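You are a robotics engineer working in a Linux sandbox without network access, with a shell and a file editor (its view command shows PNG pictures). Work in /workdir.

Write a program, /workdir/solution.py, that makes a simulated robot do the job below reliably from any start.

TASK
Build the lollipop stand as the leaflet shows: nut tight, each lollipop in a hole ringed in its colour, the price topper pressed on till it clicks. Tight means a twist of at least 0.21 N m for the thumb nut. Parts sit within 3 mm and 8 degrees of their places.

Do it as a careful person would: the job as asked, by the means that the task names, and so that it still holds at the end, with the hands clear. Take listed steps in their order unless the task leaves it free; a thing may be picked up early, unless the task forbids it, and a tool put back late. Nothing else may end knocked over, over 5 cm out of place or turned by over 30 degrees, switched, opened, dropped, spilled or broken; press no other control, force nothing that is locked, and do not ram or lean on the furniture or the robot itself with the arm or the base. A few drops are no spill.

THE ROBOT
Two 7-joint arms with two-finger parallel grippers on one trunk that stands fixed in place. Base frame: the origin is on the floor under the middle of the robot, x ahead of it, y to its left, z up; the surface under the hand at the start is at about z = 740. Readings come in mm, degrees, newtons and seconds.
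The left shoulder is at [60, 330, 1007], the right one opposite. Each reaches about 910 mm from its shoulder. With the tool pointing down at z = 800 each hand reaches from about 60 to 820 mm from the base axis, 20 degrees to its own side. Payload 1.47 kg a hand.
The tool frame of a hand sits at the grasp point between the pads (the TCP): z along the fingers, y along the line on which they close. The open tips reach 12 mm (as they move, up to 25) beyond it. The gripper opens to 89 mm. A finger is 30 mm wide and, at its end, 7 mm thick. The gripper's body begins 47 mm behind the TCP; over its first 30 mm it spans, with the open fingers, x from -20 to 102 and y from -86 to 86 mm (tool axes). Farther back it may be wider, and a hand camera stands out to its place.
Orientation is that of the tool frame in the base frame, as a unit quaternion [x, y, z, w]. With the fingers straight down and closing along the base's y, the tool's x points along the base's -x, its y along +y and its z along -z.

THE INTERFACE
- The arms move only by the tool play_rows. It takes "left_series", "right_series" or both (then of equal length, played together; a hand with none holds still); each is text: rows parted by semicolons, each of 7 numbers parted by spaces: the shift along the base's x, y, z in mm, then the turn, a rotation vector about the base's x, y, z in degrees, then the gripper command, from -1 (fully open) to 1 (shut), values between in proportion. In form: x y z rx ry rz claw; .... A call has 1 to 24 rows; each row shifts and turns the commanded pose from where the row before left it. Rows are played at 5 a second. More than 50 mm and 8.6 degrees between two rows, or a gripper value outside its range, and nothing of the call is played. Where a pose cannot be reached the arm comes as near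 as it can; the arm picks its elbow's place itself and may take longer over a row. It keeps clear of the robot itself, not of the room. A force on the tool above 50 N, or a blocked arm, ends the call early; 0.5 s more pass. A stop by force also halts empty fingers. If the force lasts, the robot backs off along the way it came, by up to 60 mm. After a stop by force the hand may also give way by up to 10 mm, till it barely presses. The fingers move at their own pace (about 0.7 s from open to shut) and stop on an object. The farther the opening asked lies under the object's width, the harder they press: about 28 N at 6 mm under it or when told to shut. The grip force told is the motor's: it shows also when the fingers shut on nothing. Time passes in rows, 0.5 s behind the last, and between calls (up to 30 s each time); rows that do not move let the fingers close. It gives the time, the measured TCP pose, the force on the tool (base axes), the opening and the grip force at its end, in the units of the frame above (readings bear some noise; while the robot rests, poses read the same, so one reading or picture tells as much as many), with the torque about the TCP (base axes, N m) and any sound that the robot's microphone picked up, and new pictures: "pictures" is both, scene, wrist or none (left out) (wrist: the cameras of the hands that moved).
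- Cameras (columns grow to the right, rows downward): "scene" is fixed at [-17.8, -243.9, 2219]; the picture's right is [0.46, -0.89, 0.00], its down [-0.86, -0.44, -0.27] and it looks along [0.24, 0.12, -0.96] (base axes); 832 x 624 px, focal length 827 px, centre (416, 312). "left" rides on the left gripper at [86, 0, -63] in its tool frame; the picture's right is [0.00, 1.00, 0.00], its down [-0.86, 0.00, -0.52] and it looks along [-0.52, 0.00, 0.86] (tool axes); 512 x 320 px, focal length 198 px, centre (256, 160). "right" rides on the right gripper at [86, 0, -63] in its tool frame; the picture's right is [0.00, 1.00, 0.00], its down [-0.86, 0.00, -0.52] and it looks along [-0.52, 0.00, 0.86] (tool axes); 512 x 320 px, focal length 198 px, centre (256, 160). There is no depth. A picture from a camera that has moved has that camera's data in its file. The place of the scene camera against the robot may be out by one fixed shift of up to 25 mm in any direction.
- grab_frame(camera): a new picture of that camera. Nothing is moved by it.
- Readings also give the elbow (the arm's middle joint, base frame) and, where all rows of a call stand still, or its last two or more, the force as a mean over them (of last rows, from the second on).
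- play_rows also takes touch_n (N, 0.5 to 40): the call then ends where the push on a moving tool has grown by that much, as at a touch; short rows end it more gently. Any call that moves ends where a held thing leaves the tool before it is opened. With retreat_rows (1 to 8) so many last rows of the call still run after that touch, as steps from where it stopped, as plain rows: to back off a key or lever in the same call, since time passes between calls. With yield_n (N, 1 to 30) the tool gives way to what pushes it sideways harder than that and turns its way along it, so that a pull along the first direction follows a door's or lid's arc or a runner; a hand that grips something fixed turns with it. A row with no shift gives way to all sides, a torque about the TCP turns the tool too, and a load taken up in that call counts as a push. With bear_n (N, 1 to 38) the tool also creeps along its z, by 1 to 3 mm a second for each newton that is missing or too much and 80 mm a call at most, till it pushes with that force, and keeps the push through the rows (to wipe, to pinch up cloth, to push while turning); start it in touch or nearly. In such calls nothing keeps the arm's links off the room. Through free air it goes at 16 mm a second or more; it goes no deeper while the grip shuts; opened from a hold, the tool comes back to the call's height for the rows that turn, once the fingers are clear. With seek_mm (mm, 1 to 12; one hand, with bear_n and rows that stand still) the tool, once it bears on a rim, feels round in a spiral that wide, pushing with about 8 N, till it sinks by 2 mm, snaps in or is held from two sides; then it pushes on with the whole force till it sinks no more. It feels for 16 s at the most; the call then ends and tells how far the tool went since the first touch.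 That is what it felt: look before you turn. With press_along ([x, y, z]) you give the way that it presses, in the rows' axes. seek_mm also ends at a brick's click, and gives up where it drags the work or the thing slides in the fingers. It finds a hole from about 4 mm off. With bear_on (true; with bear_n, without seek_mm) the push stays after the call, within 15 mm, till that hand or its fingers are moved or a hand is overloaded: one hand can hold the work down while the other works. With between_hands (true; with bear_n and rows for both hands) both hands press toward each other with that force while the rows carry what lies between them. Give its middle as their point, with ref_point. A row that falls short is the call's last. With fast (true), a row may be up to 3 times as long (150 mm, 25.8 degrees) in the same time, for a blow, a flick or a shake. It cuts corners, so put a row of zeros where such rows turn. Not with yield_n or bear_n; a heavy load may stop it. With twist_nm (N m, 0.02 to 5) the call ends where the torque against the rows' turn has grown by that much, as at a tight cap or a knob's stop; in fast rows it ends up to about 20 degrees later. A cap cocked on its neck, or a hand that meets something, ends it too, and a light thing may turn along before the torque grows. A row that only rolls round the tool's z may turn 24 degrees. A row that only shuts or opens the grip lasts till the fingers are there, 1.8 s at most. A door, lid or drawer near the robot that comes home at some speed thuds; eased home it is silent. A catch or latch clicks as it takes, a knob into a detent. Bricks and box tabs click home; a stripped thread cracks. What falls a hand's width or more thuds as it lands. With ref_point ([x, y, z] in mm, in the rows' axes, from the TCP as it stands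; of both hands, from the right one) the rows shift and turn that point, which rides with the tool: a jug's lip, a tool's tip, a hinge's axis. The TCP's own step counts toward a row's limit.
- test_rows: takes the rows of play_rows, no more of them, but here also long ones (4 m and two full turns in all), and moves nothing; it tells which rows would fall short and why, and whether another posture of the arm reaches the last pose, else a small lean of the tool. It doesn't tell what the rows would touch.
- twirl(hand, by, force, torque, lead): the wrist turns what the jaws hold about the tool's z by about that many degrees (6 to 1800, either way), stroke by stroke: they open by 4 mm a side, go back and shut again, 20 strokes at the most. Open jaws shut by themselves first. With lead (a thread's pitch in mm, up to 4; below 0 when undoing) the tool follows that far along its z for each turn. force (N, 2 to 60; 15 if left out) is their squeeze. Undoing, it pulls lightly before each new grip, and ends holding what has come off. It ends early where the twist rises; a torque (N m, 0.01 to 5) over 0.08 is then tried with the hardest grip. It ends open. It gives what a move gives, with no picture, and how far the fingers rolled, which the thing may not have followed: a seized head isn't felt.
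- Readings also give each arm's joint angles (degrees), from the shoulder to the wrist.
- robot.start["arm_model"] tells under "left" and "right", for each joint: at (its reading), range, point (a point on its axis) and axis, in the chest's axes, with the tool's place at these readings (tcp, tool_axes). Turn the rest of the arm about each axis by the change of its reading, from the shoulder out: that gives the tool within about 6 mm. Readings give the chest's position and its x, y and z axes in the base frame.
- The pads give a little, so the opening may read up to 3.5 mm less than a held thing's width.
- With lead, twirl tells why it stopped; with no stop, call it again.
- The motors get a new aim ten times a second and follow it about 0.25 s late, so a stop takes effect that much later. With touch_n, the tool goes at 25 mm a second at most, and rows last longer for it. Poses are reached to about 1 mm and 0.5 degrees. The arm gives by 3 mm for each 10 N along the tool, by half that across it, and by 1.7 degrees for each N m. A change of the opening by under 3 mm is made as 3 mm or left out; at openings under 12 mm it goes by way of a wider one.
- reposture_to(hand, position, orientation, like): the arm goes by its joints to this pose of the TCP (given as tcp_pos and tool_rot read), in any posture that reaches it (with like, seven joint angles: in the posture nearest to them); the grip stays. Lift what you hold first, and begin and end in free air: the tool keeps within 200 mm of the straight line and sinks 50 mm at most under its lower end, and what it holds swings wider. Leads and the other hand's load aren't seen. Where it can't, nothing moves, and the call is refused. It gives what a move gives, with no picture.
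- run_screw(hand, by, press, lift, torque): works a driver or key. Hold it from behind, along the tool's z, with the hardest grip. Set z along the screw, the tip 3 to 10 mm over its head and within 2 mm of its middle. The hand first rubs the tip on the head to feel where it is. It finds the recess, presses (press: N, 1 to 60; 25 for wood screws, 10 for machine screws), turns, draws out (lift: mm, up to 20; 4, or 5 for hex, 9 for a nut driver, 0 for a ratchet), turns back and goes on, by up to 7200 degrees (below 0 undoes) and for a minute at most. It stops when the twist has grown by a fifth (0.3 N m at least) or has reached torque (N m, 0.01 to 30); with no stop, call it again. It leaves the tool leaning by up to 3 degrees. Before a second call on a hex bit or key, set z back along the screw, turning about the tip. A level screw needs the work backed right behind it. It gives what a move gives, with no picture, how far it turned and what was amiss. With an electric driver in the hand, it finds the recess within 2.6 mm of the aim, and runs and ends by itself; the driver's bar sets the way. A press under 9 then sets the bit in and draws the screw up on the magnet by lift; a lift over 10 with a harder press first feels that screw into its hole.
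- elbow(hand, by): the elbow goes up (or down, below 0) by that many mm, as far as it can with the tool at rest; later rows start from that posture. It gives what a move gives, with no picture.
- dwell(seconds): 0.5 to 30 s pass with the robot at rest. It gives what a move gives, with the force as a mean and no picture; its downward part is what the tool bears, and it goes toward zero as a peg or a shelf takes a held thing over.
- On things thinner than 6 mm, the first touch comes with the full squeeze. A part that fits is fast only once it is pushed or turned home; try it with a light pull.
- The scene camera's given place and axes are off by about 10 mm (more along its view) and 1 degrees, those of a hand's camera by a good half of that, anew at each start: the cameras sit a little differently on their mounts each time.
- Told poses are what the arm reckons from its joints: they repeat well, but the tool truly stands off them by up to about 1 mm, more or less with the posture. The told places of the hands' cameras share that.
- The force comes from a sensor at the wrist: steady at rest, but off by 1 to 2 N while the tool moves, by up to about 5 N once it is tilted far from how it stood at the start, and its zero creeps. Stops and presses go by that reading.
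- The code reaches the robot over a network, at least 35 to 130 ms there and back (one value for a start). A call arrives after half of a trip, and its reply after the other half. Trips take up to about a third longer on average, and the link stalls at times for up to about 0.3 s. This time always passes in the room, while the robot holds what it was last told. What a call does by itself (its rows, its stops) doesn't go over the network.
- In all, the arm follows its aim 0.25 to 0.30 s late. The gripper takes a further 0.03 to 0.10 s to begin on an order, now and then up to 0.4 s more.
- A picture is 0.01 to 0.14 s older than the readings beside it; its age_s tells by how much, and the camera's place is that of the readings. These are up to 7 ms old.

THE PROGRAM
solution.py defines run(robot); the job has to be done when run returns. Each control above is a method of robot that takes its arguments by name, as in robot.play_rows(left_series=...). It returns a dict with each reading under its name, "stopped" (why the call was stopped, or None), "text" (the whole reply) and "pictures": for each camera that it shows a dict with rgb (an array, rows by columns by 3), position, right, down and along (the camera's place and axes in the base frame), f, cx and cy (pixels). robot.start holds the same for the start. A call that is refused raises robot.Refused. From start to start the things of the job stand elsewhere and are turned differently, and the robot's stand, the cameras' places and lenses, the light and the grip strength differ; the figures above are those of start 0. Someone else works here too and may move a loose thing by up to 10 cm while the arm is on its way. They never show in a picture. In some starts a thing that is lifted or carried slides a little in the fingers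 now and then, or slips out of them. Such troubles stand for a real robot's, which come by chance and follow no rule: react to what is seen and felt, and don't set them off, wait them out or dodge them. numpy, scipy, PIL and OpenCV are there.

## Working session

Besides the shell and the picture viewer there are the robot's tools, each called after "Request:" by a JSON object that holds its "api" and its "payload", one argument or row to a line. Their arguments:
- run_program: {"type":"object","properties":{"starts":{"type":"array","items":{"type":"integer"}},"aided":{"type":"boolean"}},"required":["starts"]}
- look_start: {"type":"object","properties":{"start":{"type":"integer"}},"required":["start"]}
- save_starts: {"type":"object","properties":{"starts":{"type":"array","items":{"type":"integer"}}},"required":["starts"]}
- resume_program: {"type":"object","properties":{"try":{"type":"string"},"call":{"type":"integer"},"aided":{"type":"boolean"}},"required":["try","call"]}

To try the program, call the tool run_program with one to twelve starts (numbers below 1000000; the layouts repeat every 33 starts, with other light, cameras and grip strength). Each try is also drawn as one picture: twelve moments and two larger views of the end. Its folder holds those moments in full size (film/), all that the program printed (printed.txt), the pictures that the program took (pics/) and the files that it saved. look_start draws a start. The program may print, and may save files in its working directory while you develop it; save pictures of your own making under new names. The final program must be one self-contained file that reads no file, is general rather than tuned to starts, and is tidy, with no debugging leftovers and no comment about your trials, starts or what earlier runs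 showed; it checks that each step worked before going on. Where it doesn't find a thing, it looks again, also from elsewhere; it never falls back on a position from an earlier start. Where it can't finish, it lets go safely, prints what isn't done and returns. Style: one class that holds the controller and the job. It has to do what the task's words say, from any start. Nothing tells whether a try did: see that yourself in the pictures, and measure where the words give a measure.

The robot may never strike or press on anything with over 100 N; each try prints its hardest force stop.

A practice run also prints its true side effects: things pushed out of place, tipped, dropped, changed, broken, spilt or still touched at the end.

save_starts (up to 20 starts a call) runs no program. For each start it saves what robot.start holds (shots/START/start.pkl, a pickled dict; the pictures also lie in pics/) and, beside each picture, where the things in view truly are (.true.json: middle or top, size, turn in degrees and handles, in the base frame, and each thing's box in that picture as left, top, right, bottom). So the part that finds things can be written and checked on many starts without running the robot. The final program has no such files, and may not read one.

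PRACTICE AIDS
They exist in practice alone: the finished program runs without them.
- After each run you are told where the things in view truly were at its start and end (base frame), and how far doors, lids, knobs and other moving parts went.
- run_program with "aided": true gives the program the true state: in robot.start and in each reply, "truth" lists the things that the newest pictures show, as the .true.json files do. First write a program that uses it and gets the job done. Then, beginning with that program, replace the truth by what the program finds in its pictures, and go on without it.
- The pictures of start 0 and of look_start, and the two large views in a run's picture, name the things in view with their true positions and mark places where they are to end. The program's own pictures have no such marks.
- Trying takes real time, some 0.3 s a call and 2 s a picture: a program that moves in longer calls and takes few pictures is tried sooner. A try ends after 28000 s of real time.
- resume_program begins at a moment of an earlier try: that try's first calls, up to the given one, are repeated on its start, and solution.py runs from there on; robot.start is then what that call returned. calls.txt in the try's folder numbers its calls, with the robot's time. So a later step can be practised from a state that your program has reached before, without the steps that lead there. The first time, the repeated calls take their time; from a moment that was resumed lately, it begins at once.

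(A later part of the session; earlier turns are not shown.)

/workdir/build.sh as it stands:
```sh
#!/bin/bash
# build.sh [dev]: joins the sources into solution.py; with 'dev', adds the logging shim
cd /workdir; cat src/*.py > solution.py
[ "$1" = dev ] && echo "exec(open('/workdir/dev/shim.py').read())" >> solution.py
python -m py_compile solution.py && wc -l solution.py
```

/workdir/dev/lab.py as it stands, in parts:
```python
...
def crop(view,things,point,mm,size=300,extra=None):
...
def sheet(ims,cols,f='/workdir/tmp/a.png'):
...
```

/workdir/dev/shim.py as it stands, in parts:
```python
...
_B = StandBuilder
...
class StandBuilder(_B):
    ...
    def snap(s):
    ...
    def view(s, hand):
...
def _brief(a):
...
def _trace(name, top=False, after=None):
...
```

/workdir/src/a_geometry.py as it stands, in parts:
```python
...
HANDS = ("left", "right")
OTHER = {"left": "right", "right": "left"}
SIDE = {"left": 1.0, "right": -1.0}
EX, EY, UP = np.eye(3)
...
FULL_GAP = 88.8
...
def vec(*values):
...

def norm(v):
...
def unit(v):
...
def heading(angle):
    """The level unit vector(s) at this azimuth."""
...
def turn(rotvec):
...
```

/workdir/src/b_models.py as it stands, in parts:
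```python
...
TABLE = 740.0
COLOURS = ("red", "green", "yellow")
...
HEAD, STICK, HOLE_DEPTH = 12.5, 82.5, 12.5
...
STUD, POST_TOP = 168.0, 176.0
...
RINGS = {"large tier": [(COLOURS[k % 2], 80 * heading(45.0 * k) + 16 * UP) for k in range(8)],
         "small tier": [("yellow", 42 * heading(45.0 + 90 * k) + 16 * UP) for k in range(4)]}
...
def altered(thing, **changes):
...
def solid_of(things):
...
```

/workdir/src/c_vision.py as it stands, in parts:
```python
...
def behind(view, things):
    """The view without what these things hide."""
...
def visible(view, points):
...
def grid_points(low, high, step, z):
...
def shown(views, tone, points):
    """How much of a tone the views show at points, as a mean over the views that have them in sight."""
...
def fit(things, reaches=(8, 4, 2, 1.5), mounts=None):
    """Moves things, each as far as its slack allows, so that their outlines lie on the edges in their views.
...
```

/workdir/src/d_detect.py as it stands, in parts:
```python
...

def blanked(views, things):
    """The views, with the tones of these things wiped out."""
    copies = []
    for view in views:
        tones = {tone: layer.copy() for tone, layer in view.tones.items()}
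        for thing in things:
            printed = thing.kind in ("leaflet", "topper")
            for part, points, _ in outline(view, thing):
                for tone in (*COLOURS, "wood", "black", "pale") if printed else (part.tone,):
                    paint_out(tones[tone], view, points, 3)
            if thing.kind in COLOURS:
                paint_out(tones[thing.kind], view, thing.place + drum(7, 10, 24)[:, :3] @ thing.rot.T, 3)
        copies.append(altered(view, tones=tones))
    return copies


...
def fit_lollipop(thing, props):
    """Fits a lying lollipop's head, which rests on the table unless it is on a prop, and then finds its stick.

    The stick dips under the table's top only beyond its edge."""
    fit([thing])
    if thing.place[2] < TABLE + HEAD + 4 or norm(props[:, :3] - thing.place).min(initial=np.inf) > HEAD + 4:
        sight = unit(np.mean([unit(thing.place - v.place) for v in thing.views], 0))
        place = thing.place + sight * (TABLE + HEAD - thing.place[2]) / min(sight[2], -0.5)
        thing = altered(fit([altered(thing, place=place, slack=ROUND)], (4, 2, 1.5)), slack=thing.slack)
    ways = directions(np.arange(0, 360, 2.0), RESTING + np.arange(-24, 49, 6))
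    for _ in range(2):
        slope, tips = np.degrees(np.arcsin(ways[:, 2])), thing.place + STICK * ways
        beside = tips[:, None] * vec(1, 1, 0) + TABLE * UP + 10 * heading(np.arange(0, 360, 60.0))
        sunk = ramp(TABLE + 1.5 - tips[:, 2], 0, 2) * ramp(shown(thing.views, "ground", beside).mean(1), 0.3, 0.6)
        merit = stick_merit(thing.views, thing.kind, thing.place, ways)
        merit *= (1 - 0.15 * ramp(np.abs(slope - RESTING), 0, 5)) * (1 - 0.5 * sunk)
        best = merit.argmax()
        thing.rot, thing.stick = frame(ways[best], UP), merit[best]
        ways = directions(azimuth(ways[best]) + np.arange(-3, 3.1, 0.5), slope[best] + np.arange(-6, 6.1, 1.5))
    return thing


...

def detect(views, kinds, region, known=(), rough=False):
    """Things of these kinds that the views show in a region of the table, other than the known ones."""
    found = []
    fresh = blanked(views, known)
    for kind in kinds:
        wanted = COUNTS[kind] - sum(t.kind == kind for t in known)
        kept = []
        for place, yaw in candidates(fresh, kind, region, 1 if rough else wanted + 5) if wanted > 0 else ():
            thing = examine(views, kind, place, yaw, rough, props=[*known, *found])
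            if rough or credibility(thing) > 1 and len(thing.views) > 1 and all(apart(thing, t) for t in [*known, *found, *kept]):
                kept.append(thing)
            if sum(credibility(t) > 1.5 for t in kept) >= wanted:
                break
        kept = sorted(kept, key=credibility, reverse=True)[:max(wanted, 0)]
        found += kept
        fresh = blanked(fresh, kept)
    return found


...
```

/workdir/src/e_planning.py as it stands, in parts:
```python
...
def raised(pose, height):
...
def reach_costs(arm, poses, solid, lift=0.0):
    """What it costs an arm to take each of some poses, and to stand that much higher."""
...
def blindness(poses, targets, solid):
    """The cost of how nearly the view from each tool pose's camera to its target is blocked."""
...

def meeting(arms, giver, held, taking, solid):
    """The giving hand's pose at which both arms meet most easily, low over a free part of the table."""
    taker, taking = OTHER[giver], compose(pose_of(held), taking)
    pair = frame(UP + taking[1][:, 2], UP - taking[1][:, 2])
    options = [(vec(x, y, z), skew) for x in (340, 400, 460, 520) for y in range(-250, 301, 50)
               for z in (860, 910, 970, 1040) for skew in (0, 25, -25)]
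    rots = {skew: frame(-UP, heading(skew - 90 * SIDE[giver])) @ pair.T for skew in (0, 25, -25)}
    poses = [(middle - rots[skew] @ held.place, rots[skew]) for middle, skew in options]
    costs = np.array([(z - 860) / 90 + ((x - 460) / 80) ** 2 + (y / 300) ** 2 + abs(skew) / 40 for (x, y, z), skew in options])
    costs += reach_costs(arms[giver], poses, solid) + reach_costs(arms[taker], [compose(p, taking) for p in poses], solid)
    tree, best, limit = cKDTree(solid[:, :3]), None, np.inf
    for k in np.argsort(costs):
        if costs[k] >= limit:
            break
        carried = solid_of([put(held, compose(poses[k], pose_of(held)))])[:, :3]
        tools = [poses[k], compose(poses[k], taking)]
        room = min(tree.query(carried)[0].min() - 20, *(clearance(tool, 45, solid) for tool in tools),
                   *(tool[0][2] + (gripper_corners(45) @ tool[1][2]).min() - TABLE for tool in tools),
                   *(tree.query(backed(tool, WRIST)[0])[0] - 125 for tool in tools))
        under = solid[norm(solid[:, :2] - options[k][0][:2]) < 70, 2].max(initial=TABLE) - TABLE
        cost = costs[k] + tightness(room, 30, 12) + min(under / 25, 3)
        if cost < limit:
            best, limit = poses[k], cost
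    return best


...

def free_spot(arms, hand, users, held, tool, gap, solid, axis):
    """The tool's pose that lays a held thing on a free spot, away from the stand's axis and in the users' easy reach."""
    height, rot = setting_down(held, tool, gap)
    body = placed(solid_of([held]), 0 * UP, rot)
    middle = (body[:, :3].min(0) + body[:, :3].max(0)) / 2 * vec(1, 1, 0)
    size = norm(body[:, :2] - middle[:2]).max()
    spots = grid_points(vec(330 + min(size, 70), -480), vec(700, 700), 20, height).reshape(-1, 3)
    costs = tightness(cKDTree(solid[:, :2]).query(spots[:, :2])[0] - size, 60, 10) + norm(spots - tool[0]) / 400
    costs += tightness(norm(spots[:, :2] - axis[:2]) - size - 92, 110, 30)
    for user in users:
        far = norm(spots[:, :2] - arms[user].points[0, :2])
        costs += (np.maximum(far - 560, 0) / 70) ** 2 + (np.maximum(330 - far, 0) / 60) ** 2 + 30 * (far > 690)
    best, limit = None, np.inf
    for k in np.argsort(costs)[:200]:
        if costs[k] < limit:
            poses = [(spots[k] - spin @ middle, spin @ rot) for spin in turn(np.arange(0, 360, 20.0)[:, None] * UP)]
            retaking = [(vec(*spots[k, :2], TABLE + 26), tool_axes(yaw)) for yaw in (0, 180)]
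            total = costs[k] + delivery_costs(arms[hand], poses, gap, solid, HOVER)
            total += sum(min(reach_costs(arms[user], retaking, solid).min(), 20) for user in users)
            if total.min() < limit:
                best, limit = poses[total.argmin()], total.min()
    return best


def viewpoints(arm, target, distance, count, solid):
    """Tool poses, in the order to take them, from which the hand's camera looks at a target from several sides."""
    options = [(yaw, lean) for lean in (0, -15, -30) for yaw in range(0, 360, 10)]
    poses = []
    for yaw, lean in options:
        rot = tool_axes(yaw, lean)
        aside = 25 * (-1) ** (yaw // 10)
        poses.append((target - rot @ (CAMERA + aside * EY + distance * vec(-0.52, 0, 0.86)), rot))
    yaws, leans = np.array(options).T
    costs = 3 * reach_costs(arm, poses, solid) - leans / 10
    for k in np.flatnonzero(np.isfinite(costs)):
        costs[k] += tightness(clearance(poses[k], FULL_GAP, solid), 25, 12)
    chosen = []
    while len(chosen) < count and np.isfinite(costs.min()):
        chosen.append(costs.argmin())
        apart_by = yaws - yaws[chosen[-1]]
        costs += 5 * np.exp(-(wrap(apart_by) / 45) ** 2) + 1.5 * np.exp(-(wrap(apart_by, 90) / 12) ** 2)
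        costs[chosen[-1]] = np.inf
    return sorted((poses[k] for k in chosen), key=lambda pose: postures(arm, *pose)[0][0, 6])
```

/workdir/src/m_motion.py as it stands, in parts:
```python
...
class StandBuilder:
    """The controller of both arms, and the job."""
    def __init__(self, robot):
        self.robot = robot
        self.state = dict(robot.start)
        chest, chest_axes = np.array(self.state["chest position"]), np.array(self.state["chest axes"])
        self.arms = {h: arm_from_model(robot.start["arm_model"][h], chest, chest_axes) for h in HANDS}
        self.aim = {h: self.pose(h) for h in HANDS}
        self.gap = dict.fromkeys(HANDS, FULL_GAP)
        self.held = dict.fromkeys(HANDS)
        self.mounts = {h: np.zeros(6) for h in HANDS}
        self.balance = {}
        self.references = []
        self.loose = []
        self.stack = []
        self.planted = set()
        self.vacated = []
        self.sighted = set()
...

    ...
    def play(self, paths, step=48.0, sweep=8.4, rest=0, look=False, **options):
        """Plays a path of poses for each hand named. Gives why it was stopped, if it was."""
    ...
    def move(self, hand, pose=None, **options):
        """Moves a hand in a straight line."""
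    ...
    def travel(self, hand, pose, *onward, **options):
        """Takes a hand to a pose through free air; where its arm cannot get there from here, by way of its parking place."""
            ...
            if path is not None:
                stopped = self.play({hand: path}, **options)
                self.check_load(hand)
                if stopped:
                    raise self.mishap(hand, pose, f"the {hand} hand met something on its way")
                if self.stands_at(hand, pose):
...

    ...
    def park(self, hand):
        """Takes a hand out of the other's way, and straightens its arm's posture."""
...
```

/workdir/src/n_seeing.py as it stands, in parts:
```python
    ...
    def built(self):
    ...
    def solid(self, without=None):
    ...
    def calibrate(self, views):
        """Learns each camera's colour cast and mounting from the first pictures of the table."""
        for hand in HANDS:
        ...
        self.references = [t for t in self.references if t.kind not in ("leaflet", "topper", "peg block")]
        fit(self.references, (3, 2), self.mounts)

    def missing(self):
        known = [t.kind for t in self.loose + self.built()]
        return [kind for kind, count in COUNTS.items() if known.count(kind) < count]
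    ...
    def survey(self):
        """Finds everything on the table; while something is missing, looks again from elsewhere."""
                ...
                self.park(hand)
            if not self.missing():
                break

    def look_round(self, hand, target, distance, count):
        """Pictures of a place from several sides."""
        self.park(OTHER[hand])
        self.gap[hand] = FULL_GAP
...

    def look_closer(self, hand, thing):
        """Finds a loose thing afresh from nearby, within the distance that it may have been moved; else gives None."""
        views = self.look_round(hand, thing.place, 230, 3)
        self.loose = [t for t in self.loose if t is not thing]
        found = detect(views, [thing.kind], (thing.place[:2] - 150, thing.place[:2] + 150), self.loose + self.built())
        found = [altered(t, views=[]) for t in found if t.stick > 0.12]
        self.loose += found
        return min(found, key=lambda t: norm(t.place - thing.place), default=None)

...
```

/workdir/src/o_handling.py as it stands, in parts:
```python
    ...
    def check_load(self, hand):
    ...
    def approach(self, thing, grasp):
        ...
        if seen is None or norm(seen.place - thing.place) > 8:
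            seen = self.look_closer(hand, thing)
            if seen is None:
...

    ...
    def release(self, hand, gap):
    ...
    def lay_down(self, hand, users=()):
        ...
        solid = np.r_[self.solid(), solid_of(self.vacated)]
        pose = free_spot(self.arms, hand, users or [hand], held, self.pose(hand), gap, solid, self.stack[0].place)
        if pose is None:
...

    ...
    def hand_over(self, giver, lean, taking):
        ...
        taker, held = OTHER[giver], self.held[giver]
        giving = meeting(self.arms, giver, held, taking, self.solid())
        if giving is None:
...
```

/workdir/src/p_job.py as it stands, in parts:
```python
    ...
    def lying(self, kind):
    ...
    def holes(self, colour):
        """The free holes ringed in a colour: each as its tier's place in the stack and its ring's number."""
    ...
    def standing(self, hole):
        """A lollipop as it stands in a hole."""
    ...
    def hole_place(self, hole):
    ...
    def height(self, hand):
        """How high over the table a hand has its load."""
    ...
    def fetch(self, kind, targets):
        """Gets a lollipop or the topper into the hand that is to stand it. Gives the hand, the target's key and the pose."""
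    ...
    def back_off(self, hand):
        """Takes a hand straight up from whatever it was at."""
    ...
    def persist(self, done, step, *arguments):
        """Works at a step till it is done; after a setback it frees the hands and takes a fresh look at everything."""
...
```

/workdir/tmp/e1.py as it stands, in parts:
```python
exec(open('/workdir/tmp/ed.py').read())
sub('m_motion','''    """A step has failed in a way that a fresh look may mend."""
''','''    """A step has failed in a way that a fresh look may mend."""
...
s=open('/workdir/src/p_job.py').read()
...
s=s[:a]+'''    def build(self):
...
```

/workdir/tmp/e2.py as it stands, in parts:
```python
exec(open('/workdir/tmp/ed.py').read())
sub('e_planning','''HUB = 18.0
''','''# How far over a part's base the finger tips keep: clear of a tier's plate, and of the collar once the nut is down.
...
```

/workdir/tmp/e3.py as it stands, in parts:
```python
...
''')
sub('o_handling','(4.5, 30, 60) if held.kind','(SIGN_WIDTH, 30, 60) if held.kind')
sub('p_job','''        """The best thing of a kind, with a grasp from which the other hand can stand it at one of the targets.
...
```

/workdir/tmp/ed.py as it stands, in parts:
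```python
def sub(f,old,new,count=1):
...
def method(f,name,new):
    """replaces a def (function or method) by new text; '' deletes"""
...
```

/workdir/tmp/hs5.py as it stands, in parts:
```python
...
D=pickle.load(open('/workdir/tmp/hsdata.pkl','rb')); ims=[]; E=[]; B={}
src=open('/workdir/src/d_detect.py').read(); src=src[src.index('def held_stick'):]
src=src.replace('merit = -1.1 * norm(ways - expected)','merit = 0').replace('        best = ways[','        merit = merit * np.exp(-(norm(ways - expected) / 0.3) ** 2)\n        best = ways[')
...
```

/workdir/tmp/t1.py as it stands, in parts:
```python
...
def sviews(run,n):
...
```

```bash
cd /workdir; sed -n 88,150p src/b_models.py; grep -n "^# \|^!!\|=> survey" runs/045_start75/log.txt | cut -c1-140 | tail -30; ls runs/045_start75/snap*
```

```text
# -------------------------------------------------------------- the things

TABLE = 740.0
COLOURS = ("red", "green", "yellow")
LYING = (*COLOURS, "topper")
FIXTURES = ("block", "peg block", "leaflet")
# The small round parts, which may tip onto their rims when they fall: radius and height.
SLEEVES = {"spacer": (15, 22), "collar": (16, 9), "nut": (14.7, 14)}
HEAD, STICK, HOLE_DEPTH = 12.5, 82.5, 12.5
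RESTING = -np.degrees(np.arcsin((HEAD - 2) / (STICK - 2)))
STUD, POST_TOP = 168.0, 176.0
SIGN = 70.0
RINGS = {"large tier": [(COLOURS[k % 2], 80 * heading(45.0 * k) + 16 * UP) for k in range(8)],
         "small tier": [("yellow", 42 * heading(45.0 + 90 * k) + 16 * UP) for k in range(4)]}
FACING_Y = turn(-90 * EX)
LEANING = turn(18 * EY)

# How far a fit may move a thing: along x, y and z, and about them.
ROUND = vec(30, 30, 0.05, 0.02, 0.02, 0.02)
FLAT = vec(30, 30, 0.05, 0.02, 0.02, 20)
LOOSE = vec(30, 30, 30, 30, 30, 30)
ROLLING = vec(30, 30, 10, 0.02, 0.02, 0.02)


def tier(name, radius, height):
    parts = [prism("wood", polygon(radius + 0.5), -1, 16, spacing=8, trust=0.02)]
    parts += [spot(colour, 9.25, 0, at) for colour, at in RINGS[name]]
    return parts, np.r_[drum(radius, 0, 16), drum(16, 16, height)], FLAT


def lollipop(colour):
    return [ball(colour, HEAD - 0.7)], np.r_[beads(0 * UP, HEAD), rod(15 * UP, 20 * UP, 5), rod(24 * UP, 80.5 * UP, 2)], ROLLING


# Each kind's parts as they look, its solid, and its slack. Upright things have their origin on the table,
# a lollipop in its head with z along the stick, the topper in its socket's mouth with z toward the sign.
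MODELS = {
    "foot": ([prism("red", polygon(67.5), 0, 9, spacing=6)],
             np.r_[drum(68, 0, 13), rod(16 * UP, 128 * UP, 7), rod(128 * UP, 172 * UP, 4.5)], ROUND),
    "large tier": tier("large tier", 92, 42),
    "small tier": tier("small tier", 56, 38),
    "block": ([prism("wood", oblong(310, 95), 0, 23, spacing=8, trust=0.1)]
              + [prism("dark", oblong(4.5, 4.5), 23, 23, (x, y, 0), trust=0.5)
                 for x in np.arange(-137.5, 140, 55) for y in (-30, 30)],
              np.r_[slab(310, 95, 23), slab(310, 95, 12, 7)], FLAT),
    "peg block": ([prism("wood", oblong(58.5, 58.5), 0, 11, trust=0.1)],
                  np.r_[slab(58.5, 58.5, 11), rod(14 * UP, 21 * UP, 4)], FLAT),
    "leaflet": ([prism("pale", oblong(1, 416), 0, 310, axes=LEANING, spacing=12, trust=0.01),
                 prism("pale", oblong(185, 416), 0, 1, (92, 0, 0), spacing=12, trust=0.01)],
                placed(slab(320, 420, 0, 12) + vec(-160, 0, 0, 2), 0 * UP, LEANING @ turn(90 * EY)), FLAT),
    "topper": ([prism("yellow", polygon(12.5, 28), 0, 14, bevel=(2, 2)), prism("yellow", polygon(4), 16, 41),
                prism("yellow", polygon(28.2), -2.2, 2.2, SIGN * UP, FACING_Y)],
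               np.r_[drum(12.5, 0, 14), rod(14 * UP, 42 * UP, 4), placed(drum(26, 0, 0) + vec(0, 0, 0, 2.3), SIGN * UP, FACING_Y)],
               LOOSE),
    "spacer": ([prism("red", polygon(15), 0, 22), spot("dark", 7.7, 22)], drum(15, 0, 22), ROUND),
    "collar": ([spot("pale", 16, 9), spot("dark", 4.3, 9)], drum(16, 0, 9), ROUND),
    "nut": ([prism("black", polygon(14.7), 0, 14)], drum(15, 0, 14), ROUND),
    **{colour: lollipop(colour) for colour in COLOURS},
}


384:   => survey missing ['red'] planted 0 mounts {'left': array([ 1.1,  0.3, -7.1, -0.7,  0.2,  0.2]), 'right': array([-1.5,  3.8,  7.3,  0
401:# pick green[566.4 -87.5 752.5] az-30 el-7 s0.80 grasp(right [ 604.5 -106.9  768.3] lean[-6.9  3.9  0. ] yaw151 o16 w4.0 c5.1) @524
411:# hand_over right 0 pose([  0.   0. -15.] lean[0. 0. 0.] yaw-8) @534
428:# survey @554
447:   => survey missing ['red', 'green'] planted 0 mounts {'left': array([ 1.1,  0.3, -7.1, -0.7,  0.2,  0.2]), 'right': array([-1.5,  3.8,
463:# relocate green[453.6 -70.6 752.5] az-11 el-7 s0.74 (left,right) @572
484:# pick green[333.2 -41.2 752.5] az31 el-7 s0.67 grasp(right [369.9 -19.5 766.5] lean[0. 0. 0.] yaw-149 o26 w4.0 c0.3) @590
494:# hand_over right 0 pose([  0.   0. -15.] lean[0. 0. 0.] yaw0) @600
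510:# survey @619
538:   => survey missing ['red', 'green'] planted 0 mounts {'left': array([ 1.1,  0.3, -7.1, -0.7,  0.2,  0.2]), 'right': array([-1.5,  3.8,
554:# pick red[ 526.7 -121.2  752.5] az140 el-7 s0.74 grasp(right [493.8 -94.  766.5] lean[0. 0. 0.] yaw140 o26 w4.0 c0.3) @649
565:# hand_over right 0 pose([  0.   0. -15.] lean[0. 0. 0.] yaw-0) @660
583:# survey @683
602:   => survey missing ['red', 'green'] planted 0 mounts {'left': array([ 1.1,  0.3, -7.1, -0.7,  0.2,  0.2]), 'right': array([-1.5,  3.8,
618:# pick red[628.  -10.9 752.5] az147 el-7 s0.65 grasp(right [592.3  12.3 766.5] lean[0. 0. 0.] yaw147 o26 w4.0 c0.3) @701
628:!! SETBACK the red has slipped out of the right hand
629:# free_hands @712
634:# survey @717
653:   => survey missing ['red', 'green'] planted 0 mounts {'left': array([ 1.1,  0.3, -7.1, -0.7,  0.2,  0.2]), 'right': array([-1.5,  3.8,
669:# pick green[805.8 -73.9 752.5] az128 el-7 s0.80 grasp(right [776.2 -43.1 769.7] lean[ 10.  -12.3   0. ] yaw130 o16 w4.0 c6.9) @735
681:# hand_over right 0 pose([  0.   0. -15.] lean[0. 0. 0.] yaw-16) @747
698:# survey @767
717:   => survey missing ['green'] planted 0 mounts {'left': array([ 1.1,  0.3, -7.1, -0.7,  0.2,  0.2]), 'right': array([-1.5,  3.8,  7.3, 
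734:# relocate green[670.1  91.4 752.5] az86 el-7 s0.73 (left,right) @785
754:# pick green[ 356.4 -281.   752.5] az-70 el-7 s0.58 grasp(right [ 370.8 -321.1  766.5] lean[0. 0. 0.] yaw110 o26 w4.0 c0.8) @803
765:# hand_over right 0 pose([  0.   0. -15.] lean[0. 0. 0.] yaw0) @814
768:!! SETBACK the left hand met something on its way
769:# free_hands @818
775:!! SETBACK the green has slipped out of the right hand
776:# free_hands @824
runs/045_start75/snap0395.pkl
runs/045_start75/snap0431.pkl
runs/045_start75/snap0494.pkl
runs/045_start75/snap0554.pkl
runs/045_start75/snap0619.pkl
runs/045_start75/snap0683.pkl
runs/045_start75/snap0712.pkl
runs/045_start75/snap0717.pkl
runs/045_start75/snap0767.pkl
runs/045_start75/snap0824.pkl
runs/045_start75/snap0829.pkl
```

```bash
cd /workdir; sed -n '754,790p' runs/045_start75/log.txt | cut -c1-260; sed -n '384,400p' runs/045_start75/log.txt | cut -c1-100; cat > tmp/t13.py <<'E'
exec(open('/workdir/tmp/t1.py').read())
run='045_start75'
V=sviews(run,554); S=snap(run,554); ax=S.stack[0].place+70*UP
ims=[crop(v,[],ax,150,380) for v in V if visible(v,ax[None])[0]]
V=sviews(run,767)
ims+=[crop(v,[],ax,150,380) for v in V if visible(v,ax[None])[0]]
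sheet(ims,4)
E
python tmp/t13.py
```

```text
# pick green[ 356.4 -281.   752.5] az-70 el-7 s0.58 grasp(right [ 370.8 -321.1  766.5] lean[0. 0. 0.] yaw110 o26 w4.0 c0.8) @803
   804 1775.0 elbow r0 by=300  l [358.4,-270.9,844.4] g43.1 F[-1.8,0.5,-0.7] J[32,37,33,105,54,14,-96] e1213 left hand out of reach, approached as far as the arm can: row 1
   806 1780.6  r20   l [309.9,560.4,1041.1] g43.1 F[-0.3,-0.1,0.4] J[-33,-28,-8,131,-4,77,-4] e1291 
   808 1784.0  r9  [pic] r [369.1,-321.5,842.5] g43.7 F[0.0,-0.5,-0.2] J[-7,-20,9,159,5,40,68] e1300 
   809 1785.0  r1   r [369.1,-321.5,842.5] g25.7 F[0.0,-0.5,-0.3] J[-7,-20,9,159,5,40,68] e1300 
   810 1785.8  r1   r [368.4,-322.1,799.6] g25.7 F[-0.4,-0.5,-0.4] J[-8,-11,10,161,4,30,70] e1304 
   811 1787.9  r7 touch_n=5  r [369.8,-321.8,767.5] g25.7 F[0.0,-0.7,-0.2] M[0.07,0.02,0.0] J[-8,-4,10,162,2,22,71] e1303 
   812 1789.1  r1   r [369.8,-321.7,767.4] g4.0 F[0.0,-0.6,-0.1] J[-8,-4,10,162,2,22,71] e1303 
   813 1790.1  r2   r [369.7,-321.3,779.6] g4.0 F[-0.1,-0.6,-0.5] J[-8,-7,10,162,3,25,70] e1304 
   814 1792.1  r3   r [369.8,-321.2,842.0] g4.0 F[-0.1,-0.5,-0.4] J[-7,-19,9,159,5,40,69] e1301 
   => pick ['green[-42.9  -0.   14.8] az-0 el8 s0.83'] cpu0.2
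# hand_over right 0 pose([  0.   0. -15.] lean[0. 0. 0.] yaw0) @814
   816 1794.3  r6   r [458.2,-92.1,843.2] g4.0 F[-0.4,-0.8,0.4] J[8,8,11,137,65,42,55] e1291 
   818 1796.8  r14   l [395.0,232.2,963.0] g45.9 F[-0.9,-0.1,0.0] J[-20,-26,20,143,35,67,50] e1291 stopped in row 9 (right hand): the held thing left the tool; the commanded pose is now the measured one
!! SETBACK the left hand met something on its way
# free_hands @818
   819 1798.5  r1   l [394.6,233.2,963.1] g49.9 F[-1.0,-0.2,0.4] J[-20,-26,20,143,35,67,49] e1291 
   820 1799.3  r1   r [458.0,-91.9,850.1] g0.0 F[-0.3,-0.7,0.0] J[8,6,11,137,64,42,56] e1292 
   822 1801.6  r8   l [309.4,561.3,1039.9] g49.9 F[-0.3,-0.5,0.8] J[-32,-28,-9,131,-4,77,-4] e1291 
## lay_down right @822
   824 1803.9  r6   r [508.5,-343.4,842.4] g0.0 F[-0.2,-0.6,-0.2] J[2,6,-3,132,0,41,78] e1292 
!! SETBACK the green has slipped out of the right hand
# free_hands @824
   825 1804.8  r1   l [309.4,561.2,1039.9] g49.9 F[-0.4,-0.3,0.8] J[-32,-28,-9,131,-4,77,-4] e1291 
   826 1805.8  r1   r [508.5,-343.2,842.4] g14.9 F[-0.2,-0.6,-0.3] J[2,6,-3,132,0,41,78] e1292 
   827 1806.6  r1   r [508.3,-343.0,849.4] g14.9 F[-0.2,-0.7,-0.2] J[2,6,-3,132,0,43,78] e1294 
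   829 1809.1  r8   r [307.4,-559.4,1040.4] g14.9 F[0.0,-0.5,-0.3] J[-10,-31,-26,131,-13,78,6] e1282 
   => survey missing ['red'] planted 0 mounts {'left': array([ 1.1,  0.3, -7.1, -0.7,  0.2,  0.2]), 
      foot[541.4 204.5 740. ] yaw68.0 s0.98 st1.00
      block[ 455.1 -184.5  740. ] yaw-0.1 s0.87 st1.00
      leaflet[707.7 277.9 740. ] yaw2.9 s0.55 st1.00
      peg block[479.7 -26.1 740. ] yaw89.1 s0.76 st1.00
      topper[ 724.3 -189.7  751.7] az144 el-5 s0.76 st1.00
      red[ 526.1 -120.8  752.5] az141 el-7 s0.68 st0.37
      red[615.  -66.6 752.5] az-4 el-7 s0.69 st0.31
      red[736.2  24.4 752.5] az-6 el-7 s0.72 st0.29
      green[566.4 -87.5 752.5] az-30 el-7 s0.80 st0.44
      green[453.6 -70.4 752.5] az-11 el-7 s0.75 st0.43
      green[686.3 434.4 752.5] az-85 el-7 s0.66 st0.49
      green[685.  100.5 752.5] az-62 el-7 s0.70 st0.30
      yellow[ 684.4 -208.7  752.5] az-146 el-7 s0.79 st0.48
      yellow[390.5  62.3 752.5] az82 el-7 s0.71 st0.34
      yellow[300.  152.5 752.5] az95 el-7 s0.67 st0.35
      yellow[ 280.3 -242.1  752.5] az-82 el-7 s0.61 st0.32 cpu14.7
```

View /workdir/tmp/a.png

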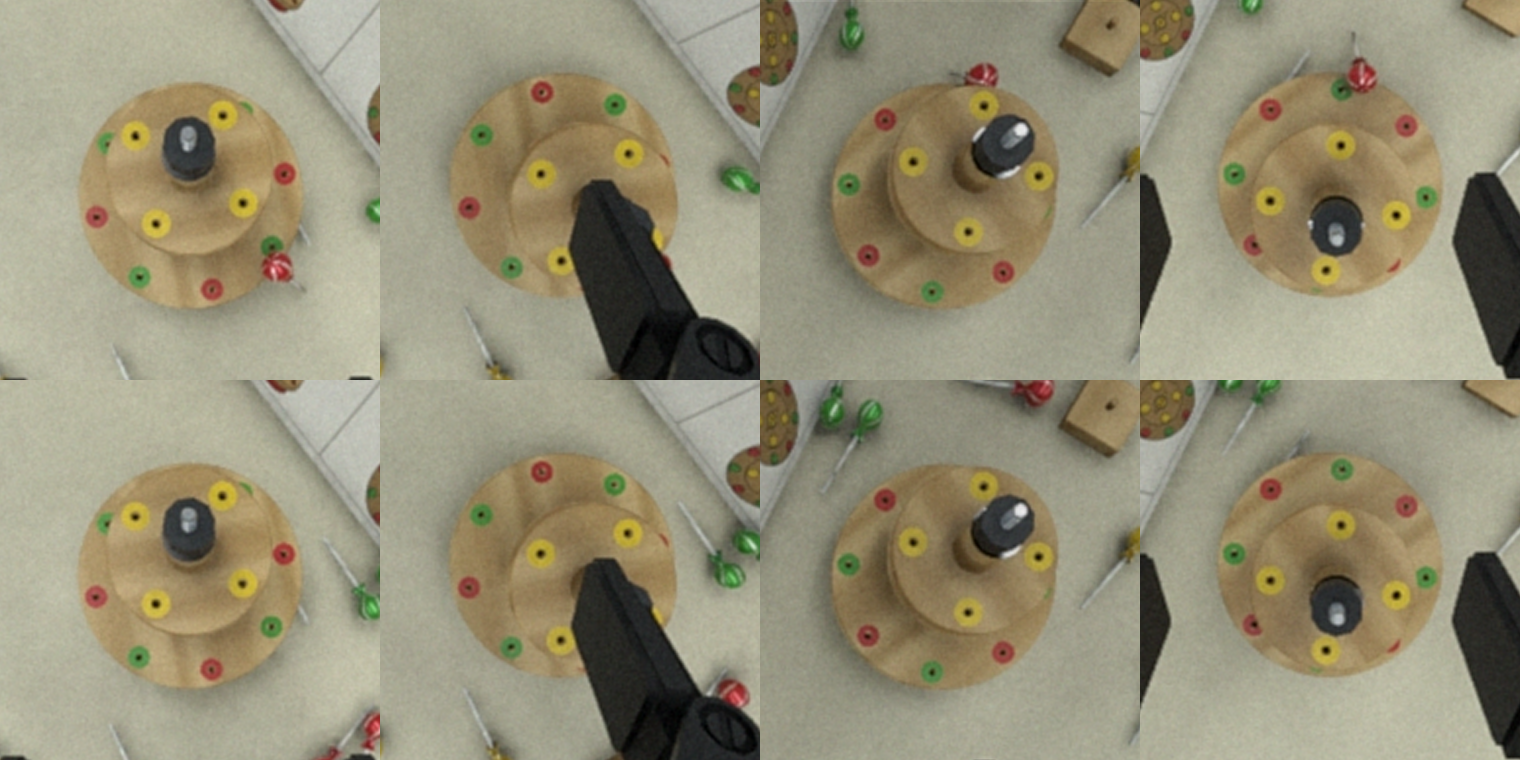

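```bash
cd /workdir; sed -n 101,208p src/c_vision.py; grep -n -A12 "^def drum" src/b_models.py; grep -n -A5 "^def grid_points" src/*.py
```

```text
def visible(view, points):
    return sample(view.clear, project(view, points)) > 0.99


def grid_points(low, high, step, z):
    x, y = np.meshgrid(np.arange(low[0], high[0], step), np.arange(low[1], high[1], step), indexing="ij")
    return np.dstack([x, y, np.full_like(x, z)])


def shown(views, tone, points):
    """How much of a tone the views show at points, as a mean over the views that have them in sight."""
    total, count = np.zeros(points.shape[:-1], np.float32), 0.0
    for view in views:
        pixels = project(view, points)
        clear = sample(view.clear, pixels)
        total, count = total + clear * sample(view.tones[tone], pixels), count + clear
    return np.float32(total / np.maximum(count, 0.7))


# ---------------------------------------------------------- fitting models

def outline(view, thing):
    """Each part of a thing with its outline in a view: points on it, and the way out of it at each."""
    eye = (view.place - thing.place) @ thing.rot
    for part in thing.parts:
        points, along, face, other = part.edges(eye)
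        sight = points - eye
        rim = (np.sum(sight * face, 1) < 0) != (np.sum(sight * other, 1) < 0)
        out = np.cross(along[rim], sight[rim])
        out *= np.sign(np.sum(out * (face + other)[rim], 1))[:, None]
        yield part, thing.place + points[rim] @ thing.rot.T, out @ thing.rot.T


def find_edges(view, tone, points, out, reach):
    """Looks across an outline, up to reach mm each way, for where a tone ends.

    Gives the offsets in pixels, which of them count, and the pixels' change for a shift of each point."""
    local, normal = (points - view.place) @ view.rot, unit((out @ view.rot)[:, :2])
    scale = view.f / local[:, 2]
    span = np.clip(reach * scale, 1.5, 14)[:, None]
    offsets = np.arange(-np.ceil(span.max()) - 3, np.ceil(span.max()) + 3.1, 0.5)
    pixels = project(view, points)[:, None] + offsets[:, None] * normal[:, None]
    colours, clear = sample(view.rgb, pixels), sample(view.clear, pixels)
    step = norm(colours[:, 7:-5] - colours[:, 5:-7])
    gate = clear[:, :-12] * clear[:, 12:]
    if tone:
        level = sample(view.tones[tone], pixels)
        gate = gate * (level[:, 1:-11] + level[:, 3:-9] - level[:, 9:-3] - level[:, 11:-1]) / 2
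    offsets = offsets[6:-6]
    merit = np.sqrt(step) * np.clip(gate, 0, 0.8) ** 2 * np.maximum(1 - 0.6 * (offsets / span) ** 2, 0)
    row, rough = np.arange(len(points)), merit.argmax(1)
    best = (step * (1 - (offsets - offsets[rough, None]) ** 2 / 9))[:, 1:-1].argmax(1) + 1
    before, peak, after = (step[row, best + k] for k in (-1, 0, 1))
    fine = np.clip((after - before) / np.maximum(2 * (2 * peak - before - after), 1e-5), -1, 1)
    slope = np.c_[normal, -np.sum(normal * local[:, :2], 1) / local[:, 2]] * scale[:, None]
    return offsets[best] + 0.5 * fine, (gate[row, rough] > 0.3) & (peak > 0.016), slope


def edge_rows(thing, reach):
    """For each part and view of a thing: the edges' offsets, and their change with the thing's and the camera's pose."""
    for view in thing.views:
        if not visible(view, thing.place + thing.solid[::len(thing.solid) // 12 + 1, :3] @ thing.rot.T).any():
            continue
        for part, points, out in outline(view, thing):
            seen = visible(view, points)
            if seen.sum() >= 3:
                offset, good, slope = find_edges(view, part.tone, points[seen], out[seen], reach)
                points, pull = points[seen], slope @ view.rot.T
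                by_thing = np.c_[pull, np.radians(np.cross(points - thing.place, pull))]
                by_mount = -np.c_[slope, np.radians(np.cross((points - view.place) @ view.rot, slope))]
                yield view.hand, offset, good * part.trust, norm(slope), by_thing, by_mount


def fit(things, reaches=(8, 4, 2, 1.5), mounts=None):
    """Moves things, each as far as its slack allows, so that their outlines lie on the edges in their views.

    With mounts, the cameras' mounting errors are fitted as well. Each thing is given its support:
    the share of its outline in sight that lies on an edge."""
    count = len(things)
    stiff = np.concatenate([t.slack for t in things] + [MOUNT_SLACK] * len(HANDS)) ** -2.0
    moved = np.zeros((count + len(HANDS), 6))
    if mounts is not None:
        moved[count:] = [mounts[h] for h in HANDS]
    for reach in reaches:
        blocks = [np.zeros((0, moved.size + 4))]
        for k, thing in enumerate(things):
            for hand, offset, trust, scale, by_thing, by_mount in edge_rows(thing, reach):
                rows = np.zeros((len(offset), *moved.shape))
                rows[:, k], rows[:, count + HANDS.index(hand)] = by_thing, by_mount * (mounts is not None)
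                blocks.append(np.c_[np.full(len(offset), k), offset, trust, scale, rows.reshape(len(offset), -1)])
        table = np.concatenate(blocks)
        (owners, offsets, trusts, scales), rows = table[:, :4].T, table[:, 4:]
        change = np.zeros(moved.size)
        for spread in np.geomspace(1, 0.25, 5):
            weight = trusts / (1 + ((offsets - rows @ change) / np.maximum(0.5, spread * reach * scales)) ** 2) ** 2
            change = np.linalg.solve(rows.T * weight @ rows + np.diag(stiff), rows.T * weight @ offsets - stiff * moved.ravel())
        close = (trusts > 0) & (np.abs(offsets - rows @ change) < np.maximum(0.9, 0.9 * scales))
        moved += change.reshape(-1, 6)
        for k, (thing, (shift, spin)) in enumerate(zip(things, change.reshape(-1, 2, 3))):
            thing.place, thing.rot = thing.place + shift, turn(spin) @ thing.rot
            thing.sighted = np.sum(owners == k)
            thing.support = close[owners == k].sum() / max(thing.sighted, 15)
        if mounts is not None:
            mounts.update(zip(HANDS, moved[count:].copy()))
            for view in (v for t in things for v in t.views):
                mount_view(view, mounts[view.hand])
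    return things[0]
69:def drum(radius, low, high, step=5.0):
70-    """Beads on the wall and the top of an upright cylinder."""
71-    hoops = [(radius, z) for z in np.linspace(low, high, int((high - low) / 8) + 2)]
72-    hoops += [(r, high) for r in np.arange(radius - 1.4 * step, 0, -1.4 * step)]
73-    return beads(np.concatenate([r * heading(np.linspace(0, 360, int(6.3 * r / step) + 3)) + z * UP for r, z in hoops]))
74-
75-
76-def slab(length, width, z, step=5.0):
77-    """Beads on a level rectangle."""
78-    x, y = (np.linspace(-size / 2, size / 2, int(size / step) + 2) for size in (length, width))
79-    return beads(np.stack(np.meshgrid(x, y, z), -1))
80-
81-
src/c_vision.py:106:def grid_points(low, high, step, z):
src/c_vision.py-107-    x, y = np.meshgrid(np.arange(low[0], high[0], step), np.arange(low[1], high[1], step), indexing="ij")
src/c_vision.py-108-    return np.dstack([x, y, np.full_like(x, z)])
src/c_vision.py-109-
src/c_vision.py-110-
src/c_vision.py-111-def shown(views, tone, points):
```

```bash
cd /workdir; mkdir -p bak/src_045 && cp src/*.py bak/src_045/; python - <<'E'
exec(open('/workdir/tmp/ed.py').read())
# --- the table's edge
sub('d_detect','''def blanked(views, things):''','''def near_edge(views):
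    """How far ahead of the robot the table begins."""
    points = grid_points(vec(150, -400), vec(450, 500), 5, TABLE)
    return points[np.median(shown(views, "table", points), 1) > 0.6, 0, 0].min(initial=350)


def blanked(views, things):''')
sub('m_motion','''        self.references = []
''','''        self.references = []
        self.edge = None
''')
sub('n_seeing','''        """Learns each camera's colour cast and mounting from the first pictures of the table."""''',
 '''        """Learns each camera's colour cast and mounting, and where the table begins, from the first pictures of it."""''')
sub('n_seeing','''        fit(self.references, (3, 2), self.mounts)

''','''        fit(self.references, (3, 2), self.mounts)
        self.edge = near_edge(views)

''')
sub('e_planning','''def meeting(arms, giver, held, taking, solid):
    """The giving hand's pose at which both arms meet most easily, low over a free part of the table."""''',
'''def meeting(arms, giver, held, taking, solid, edge):
    """The giving hand's pose at which both arms meet easily: low over a free part of the table, and far from its edge."""''')
sub('e_planning','for x in (340, 400, 460, 520) for y','for x in edge + vec(70, 130, 190, 250, 310) for y')
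sub('e_planning','''    costs = np.array([(z - 860) / 90 + ((x - 460) / 80) ** 2 + (y / 300) ** 2 + abs(skew) / 40 for (x, y, z), skew in options])''',
'''    costs = np.array([(z - 860) / 90 + ((edge + 310 - x) / 80) ** 2 + (y / 300) ** 2 + abs(skew) / 40
                      for (x, y, z), skew in options])''')
sub('o_handling','meeting(self.arms, giver, held, taking, self.solid())','meeting(self.arms, giver, held, taking, self.solid(), self.edge)')
sub('e_planning','def free_spot(arms, hand, users, held, tool, gap, solid, axis):','def free_spot(arms, hand, users, held, tool, gap, solid, axis, edge):')
sub('e_planning','vec(330 + min(size, 70), -480)','vec(max(edge + 60, 330) + min(size, 70), -480)')
sub('o_handling','gap, solid, self.stack[0].place)','gap, solid, self.stack[0].place, self.edge)')
# --- a load that leaves the resting hand
sub('m_motion','''                stopped = self.play({hand: path}, **options)
                self.check_load(hand)
''','''                stopped = self.play({hand: path}, **options)
                for each in HANDS:
                    self.check_load(each)
''')
# --- lollipops on and under the stand
sub('d_detect','''def detect(views, kinds, region, known=(), rough=False):
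    """Things of these kinds that the views show in a region of the table, other than the known ones."""''',
'''def detect(views, kinds, region, known=(), rough=False, level=TABLE):
    """Things of these kinds that the views show in a region of the table, or of a higher level, other than the known ones."""''')
sub('d_detect','1 if rough else wanted + 5) if wanted','1 if rough else wanted + 5, level) if wanted')
sub('d_detect','''RESTING + np.arange(-24, 49, 6))''','''RESTING + np.arange(-60 if thing.place[2] > TABLE + 45 else -24, 49, 6))''')
sub('e_planning','''def viewpoints(arm, target, distance, count, solid):
    """Tool poses, in the order to take them, from which the hand's camera looks at a target from several sides."""
    options = [(yaw, lean) for lean in (0, -15, -30) for yaw in range(0, 360, 10)]''',
'''def viewpoints(arm, target, distance, count, solid, roofs):
    """Tool poses, in the order to take them, from which the hand's camera looks at a target from several sides.

    If the target has things over it, the camera looks in under them."""
    options = [(yaw, lean) for lean in ((0, 15, 30) if roofs else (0, -15, -30)) for yaw in range(0, 360, 10)]''')
sub('e_planning','''    costs = 3 * reach_costs(arm, poses, solid) - leans / 10
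''','''    costs = 3 * reach_costs(arm, poses, solid) + np.abs(leans) / 10
    if roofs:
        costs += 2 * blindness(poses, target, solid_of(roofs))
''')
method('n_seeing','look_round','''
    def look_round(self, hand, target, distance, count, roofs=()):
        """Pictures of a place from several sides."""
        self.park(OTHER[hand])
        self.gap[hand] = FULL_GAP
        views = []
        for pose in viewpoints(self.arms[hand], target, distance, count, self.solid(), roofs):
            self.travel(hand, pose, look=True)
            views.append(self.view(hand))
        return views

    def roofs(self, place):
        """The stand's tiers that reach over a place."""
        return [t for t in self.stack if t.kind in RINGS and t.place[2] > place[2]
                and norm(t.place[:2] - place[:2]) < norm(t.solid[:, :2]).max() + HEAD]

    def find_near(self, views, kinds, place):
        """Adds what views show round a place to the loose things: on the table, and on the tiers up to the place's height."""
        tiers, found = [t for t in self.stack if t.kind in RINGS], []
        for k, level in enumerate([TABLE] + [t.place[2] + 16 for t in tiers if t.place[2] < place[2]]):
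            found += detect([behind(view, tiers[k:]) for view in views], kinds, (place[:2] - 150, place[:2] + 150),
                            self.loose + self.built() + found, level=level)
            found = [altered(t, views=[]) for t in found if t.stick > 0.12]
        self.loose += found
        return found

    def search_stand(self, views):
        """Looks for lollipops that have rolled under the stand's rim, or have fallen on its tiers."""
        axis = self.stack[0].place
        for hand in HANDS:
            for angle in vec(30, 90, 150) * SIDE[hand]:
                target = axis + 82 * heading(angle) + HEAD * UP
                views = views + self.look_round(hand, target, 230, 2, self.roofs(target))
        self.park(hand)
        self.find_near(views, COLOURS, axis + POST_TOP * UP)
''')
method('n_seeing','look_closer','''
    def look_closer(self, hand, thing):
        """Finds a loose thing afresh from nearby, within the distance that it may have been moved; else gives None."""
        views = self.look_round(hand, thing.place, 230, 3, self.roofs(thing.place))
        self.loose = [t for t in self.loose if t is not thing]
        found = self.find_near(views, [thing.kind], vec(*thing.place[:2], thing.place[2] if thing.kind in COLOURS else TABLE))
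        return min(found, key=lambda t: norm(t.place - thing.place), default=None)
''')
sub('n_seeing','''            if not self.missing():
                break

''','''            if not self.missing():
                return
        if len(self.stack) > 2 and set(self.missing()) & set(COLOURS):
            self.search_stand(views)

''')
E
./build.sh dev; grep -n "^# survey @" runs/045_start75/log.txt; grep -A1 "^# survey @554" runs/045_start75/log.txt | cut -c1-100;  grep -B2 "^# survey @554" runs/045_start75/log.txt | cut -c1-100; sed -n 558,572p runs/045_start75/calls.txt
```

```text
2243 solution.py
227:# survey @395
279:# survey @431
356:# survey @494
428:# survey @554
510:# survey @619
583:# survey @683
634:# survey @717
698:# survey @767
# survey @554
   555 1183.8  r13  [pic] l [469.2,99.7,1009.8] g88.7 F[0.6,-0.8,0.3] M[0.08,0.09,0.06] J[-4,1,48,11
   553 1175.1  r10   l [310.7,559.8,1039.3] g49.9 F[0.3,-0.4,0.7] J[-9,-31,-26,130,-14,78,6] e1283 
   554 1179.6 dwell r0 seconds=4  
# survey @554
558 1165.3 s test_rows
559 1169.1 s play_rows
560 1170.1 s play_rows
561 1171.5 s play_rows
562 1171.6 s test_rows
563 1175.1 s play_rows
564 1179.6 s dwell
565 1179.7 s grab_frame
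566 1183.8 s play_rows
567 1185.6 s play_rows
568 1187.5 s play_rows
569 1191.6 s play_rows
570 1194.3 s play_rows
571 1196.2 s play_rows
572 1207.0 s play_rows
```

```bash
cd /workdir; cat > dev/patch.py <<'E'
_trace('search_stand', after=lambda s, r, *a: [_brief(t) + f' st{t.stick:.2f}' for t in s.loose if t.kind in COLOURS and norm(t.place[:2] - s.stack[0].place[:2]) < 120])
_w = StandBuilder.work
def _work(s):
    s.edge = 225.0
    s.survey()
    print('missing', s.missing(), [_brief(t) + f' st{t.stick:.2f}' for t in s.loose if t.kind in COLOURS and norm(t.place[:2] - s.stack[0].place[:2]) < 120])
    s.snap()
StandBuilder.work = _work
E
./build.sh dev; echo "045_start75 554" > dev/resume.txt
```

```text
2243 solution.py
```

Request:
{"api": "resume_program", "payload": {
  "try": "045_start75",
  "call": 565
}}

```text
start 75: the program ran to its end; ended at 1239 s after 23 calls; force stops 0; side effects: none; picture: runs/046_start75/film.png
truly, at the start (base frame, mm): stand foot middle [541.0, 204.0, 828.0], turned 156.0 degrees; large tier middle [500.0, 444.0, 761.0], turned -78.0 degrees; small tier middle [312.0, 571.0, 759.0], turned 178.0 degrees; spacer middle [678.0, 530.0, 751.0], turned -110.0 degrees; spacer middle [301.0, 699.0, 751.0], turned -158.0 degrees; collar middle [408.0, 294.0, 744.0], turned -67.0 degrees; red lollipop middle [350.0, 150.0, 748.0], turned 174.0 degrees; red lollipop middle [275.0, -73.0, 748.0], turned -127.0 degrees; red lollipop middle [324.0, -83.0, 748.0], turned 157.0 degrees; red lollipop middle [333.0, -3.0, 748.0], turned 61.0 degrees; green lollipop middle [550.0, -274.0, 748.0], turned 113.0 degrees; green lollipop middle [576.0, -314.0, 748.0], turned -97.0 degrees; green lollipop middle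 [646.0, -96.0, 748.0], turned -121.0 degrees; green lollipop middle [697.0, -71.0, 748.0], turned -131.0 degrees; yellow lollipop middle [297.0, 186.0, 748.0], turned 4.0 degrees; yellow lollipop middle [284.0, -278.0, 748.0], turned -172.0 degrees
truly, at the end (base frame, mm): stand foot middle [540.0, 204.0, 828.0], turned 156.0 degrees; large tier middle [540.0, 204.0, 799.0], turned -112.0 degrees; small tier middle [540.0, 204.0, 861.0], turned 158.0 degrees; collar middle [540.0, 204.0, 884.0], turned -67.0 degrees; red lollipop middle [592.0, 89.0, 748.0], turned 35.0 degrees; red lollipop middle [659.0, -93.0, 748.0], turned 90.0 degrees; red lollipop middle [620.0, -37.0, 748.0], turned 98.0 degrees; red lollipop middle [611.0, 31.0, 748.0], turned -107.0 degrees; green lollipop middle [674.0, 17.0, 748.0], turned 63.0 degrees; green lollipop middle [705.0, 0.0, 748.0], turned -103.0 degrees; green lollipop middle [655.0, -119.0, 748.0], turned 111.0 degrees; green lollipop middle [599.0, 121.0, 748.0], turned 91.0 degrees; yellow lollipop middle [297.0, 186.0, 748.0], turned 4.0 degrees; yellow lollipop middle [284.0, -278.0, 748.0], turned -172.0 degrees; yellow lollipop middle [657.0, -229.0, 748.0], turned 125.0 degrees; yellow lollipop middle [395.0, 96.0, 748.0], turned -9.0 degrees
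missing [] []
Not done: stand 4 red lollipop(s); stand 4 green lollipop(s); stand 4 yellow lollipop(s); press the topper on.
calls 577 t 1239.3 cpu 10 stack 7 planted 0 tight True
```

```bash
cd /workdir; cat > dev/patch.py <<'E'
_trace('search_stand', after=lambda s, r, *a: [_brief(t) + f' st{t.stick:.2f}' for t in s.loose if t.kind in COLOURS and norm(t.place[:2] - s.stack[0].place[:2]) < 120])
_cfg = open('/workdir/dev/resume.txt').read().split()
def _near(s, t): return norm(t.place[:2] - s.stack[0].place[:2]) < 108
def _lying(s, kind):
    L = _B.lying(s, kind)
    return [t for t in L if _near(s, t)] or L
StandBuilder.lying = _lying
def _drop(s, colour, rng):
    hand, hole, pose = s.fetch(colour, lambda: {hole: s.standing(hole).place for hole in s.holes(colour)})
    out = unit((s.hole_place(hole) - s.stack[0].place) * vec(1, 1, 0)); lean = rng.uniform(-1, 1, 3) * vec(25, 25, 0)
    s.travel(hand, raised(pose, HOLE_DEPTH + 45))
    s.move(hand, (s.aim[hand][0] + out * rng.uniform(10, 70), turn(lean) @ s.aim[hand][1]))
    s.release(hand, 45); s.back_off(hand); s.park(hand); s.dropped += 1
def _work(s):
    s.edge = float(_cfg[2]); colour = _cfg[3]; rng = np.random.default_rng(int(_cfg[4])); s.dropped = 0
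    if s.missing() or len(_cfg) > 6: s.survey()
    for k in range(int(_cfg[5])):
        s.snap()
        s.persist(lambda: s.dropped > k, _drop, s, colour, rng)
        n = s.n; s.survey(); ax = s.stack[0].place
        print(k, n, s.n - n, s.missing(), [f'r{norm(t.place[:2] - ax[:2]):.0f} ' + _brief(t) + f' st{t.stick:.2f}' for t in s.loose if t.kind in COLOURS and _near(s, t)], flush=True)
        if s.missing(): break
StandBuilder.work = _work
E
./build.sh dev; grep "^# plant" runs/032_start75/log.txt | tr '\n' ' '
```

```text
2243 solution.py
# plant red @147 # plant red @180 # plant red @214 # plant red @248 # plant green @296 # plant green @330 # plant green @366 # plant green @399 # plant yellow @434 # plant yellow @471 # plant yellow @509 # plant yellow @544 
```

```bash
cd /workdir; echo "032_start75 296 225 green 1 16" > dev/resume.txt
```

```text
(no output)
```

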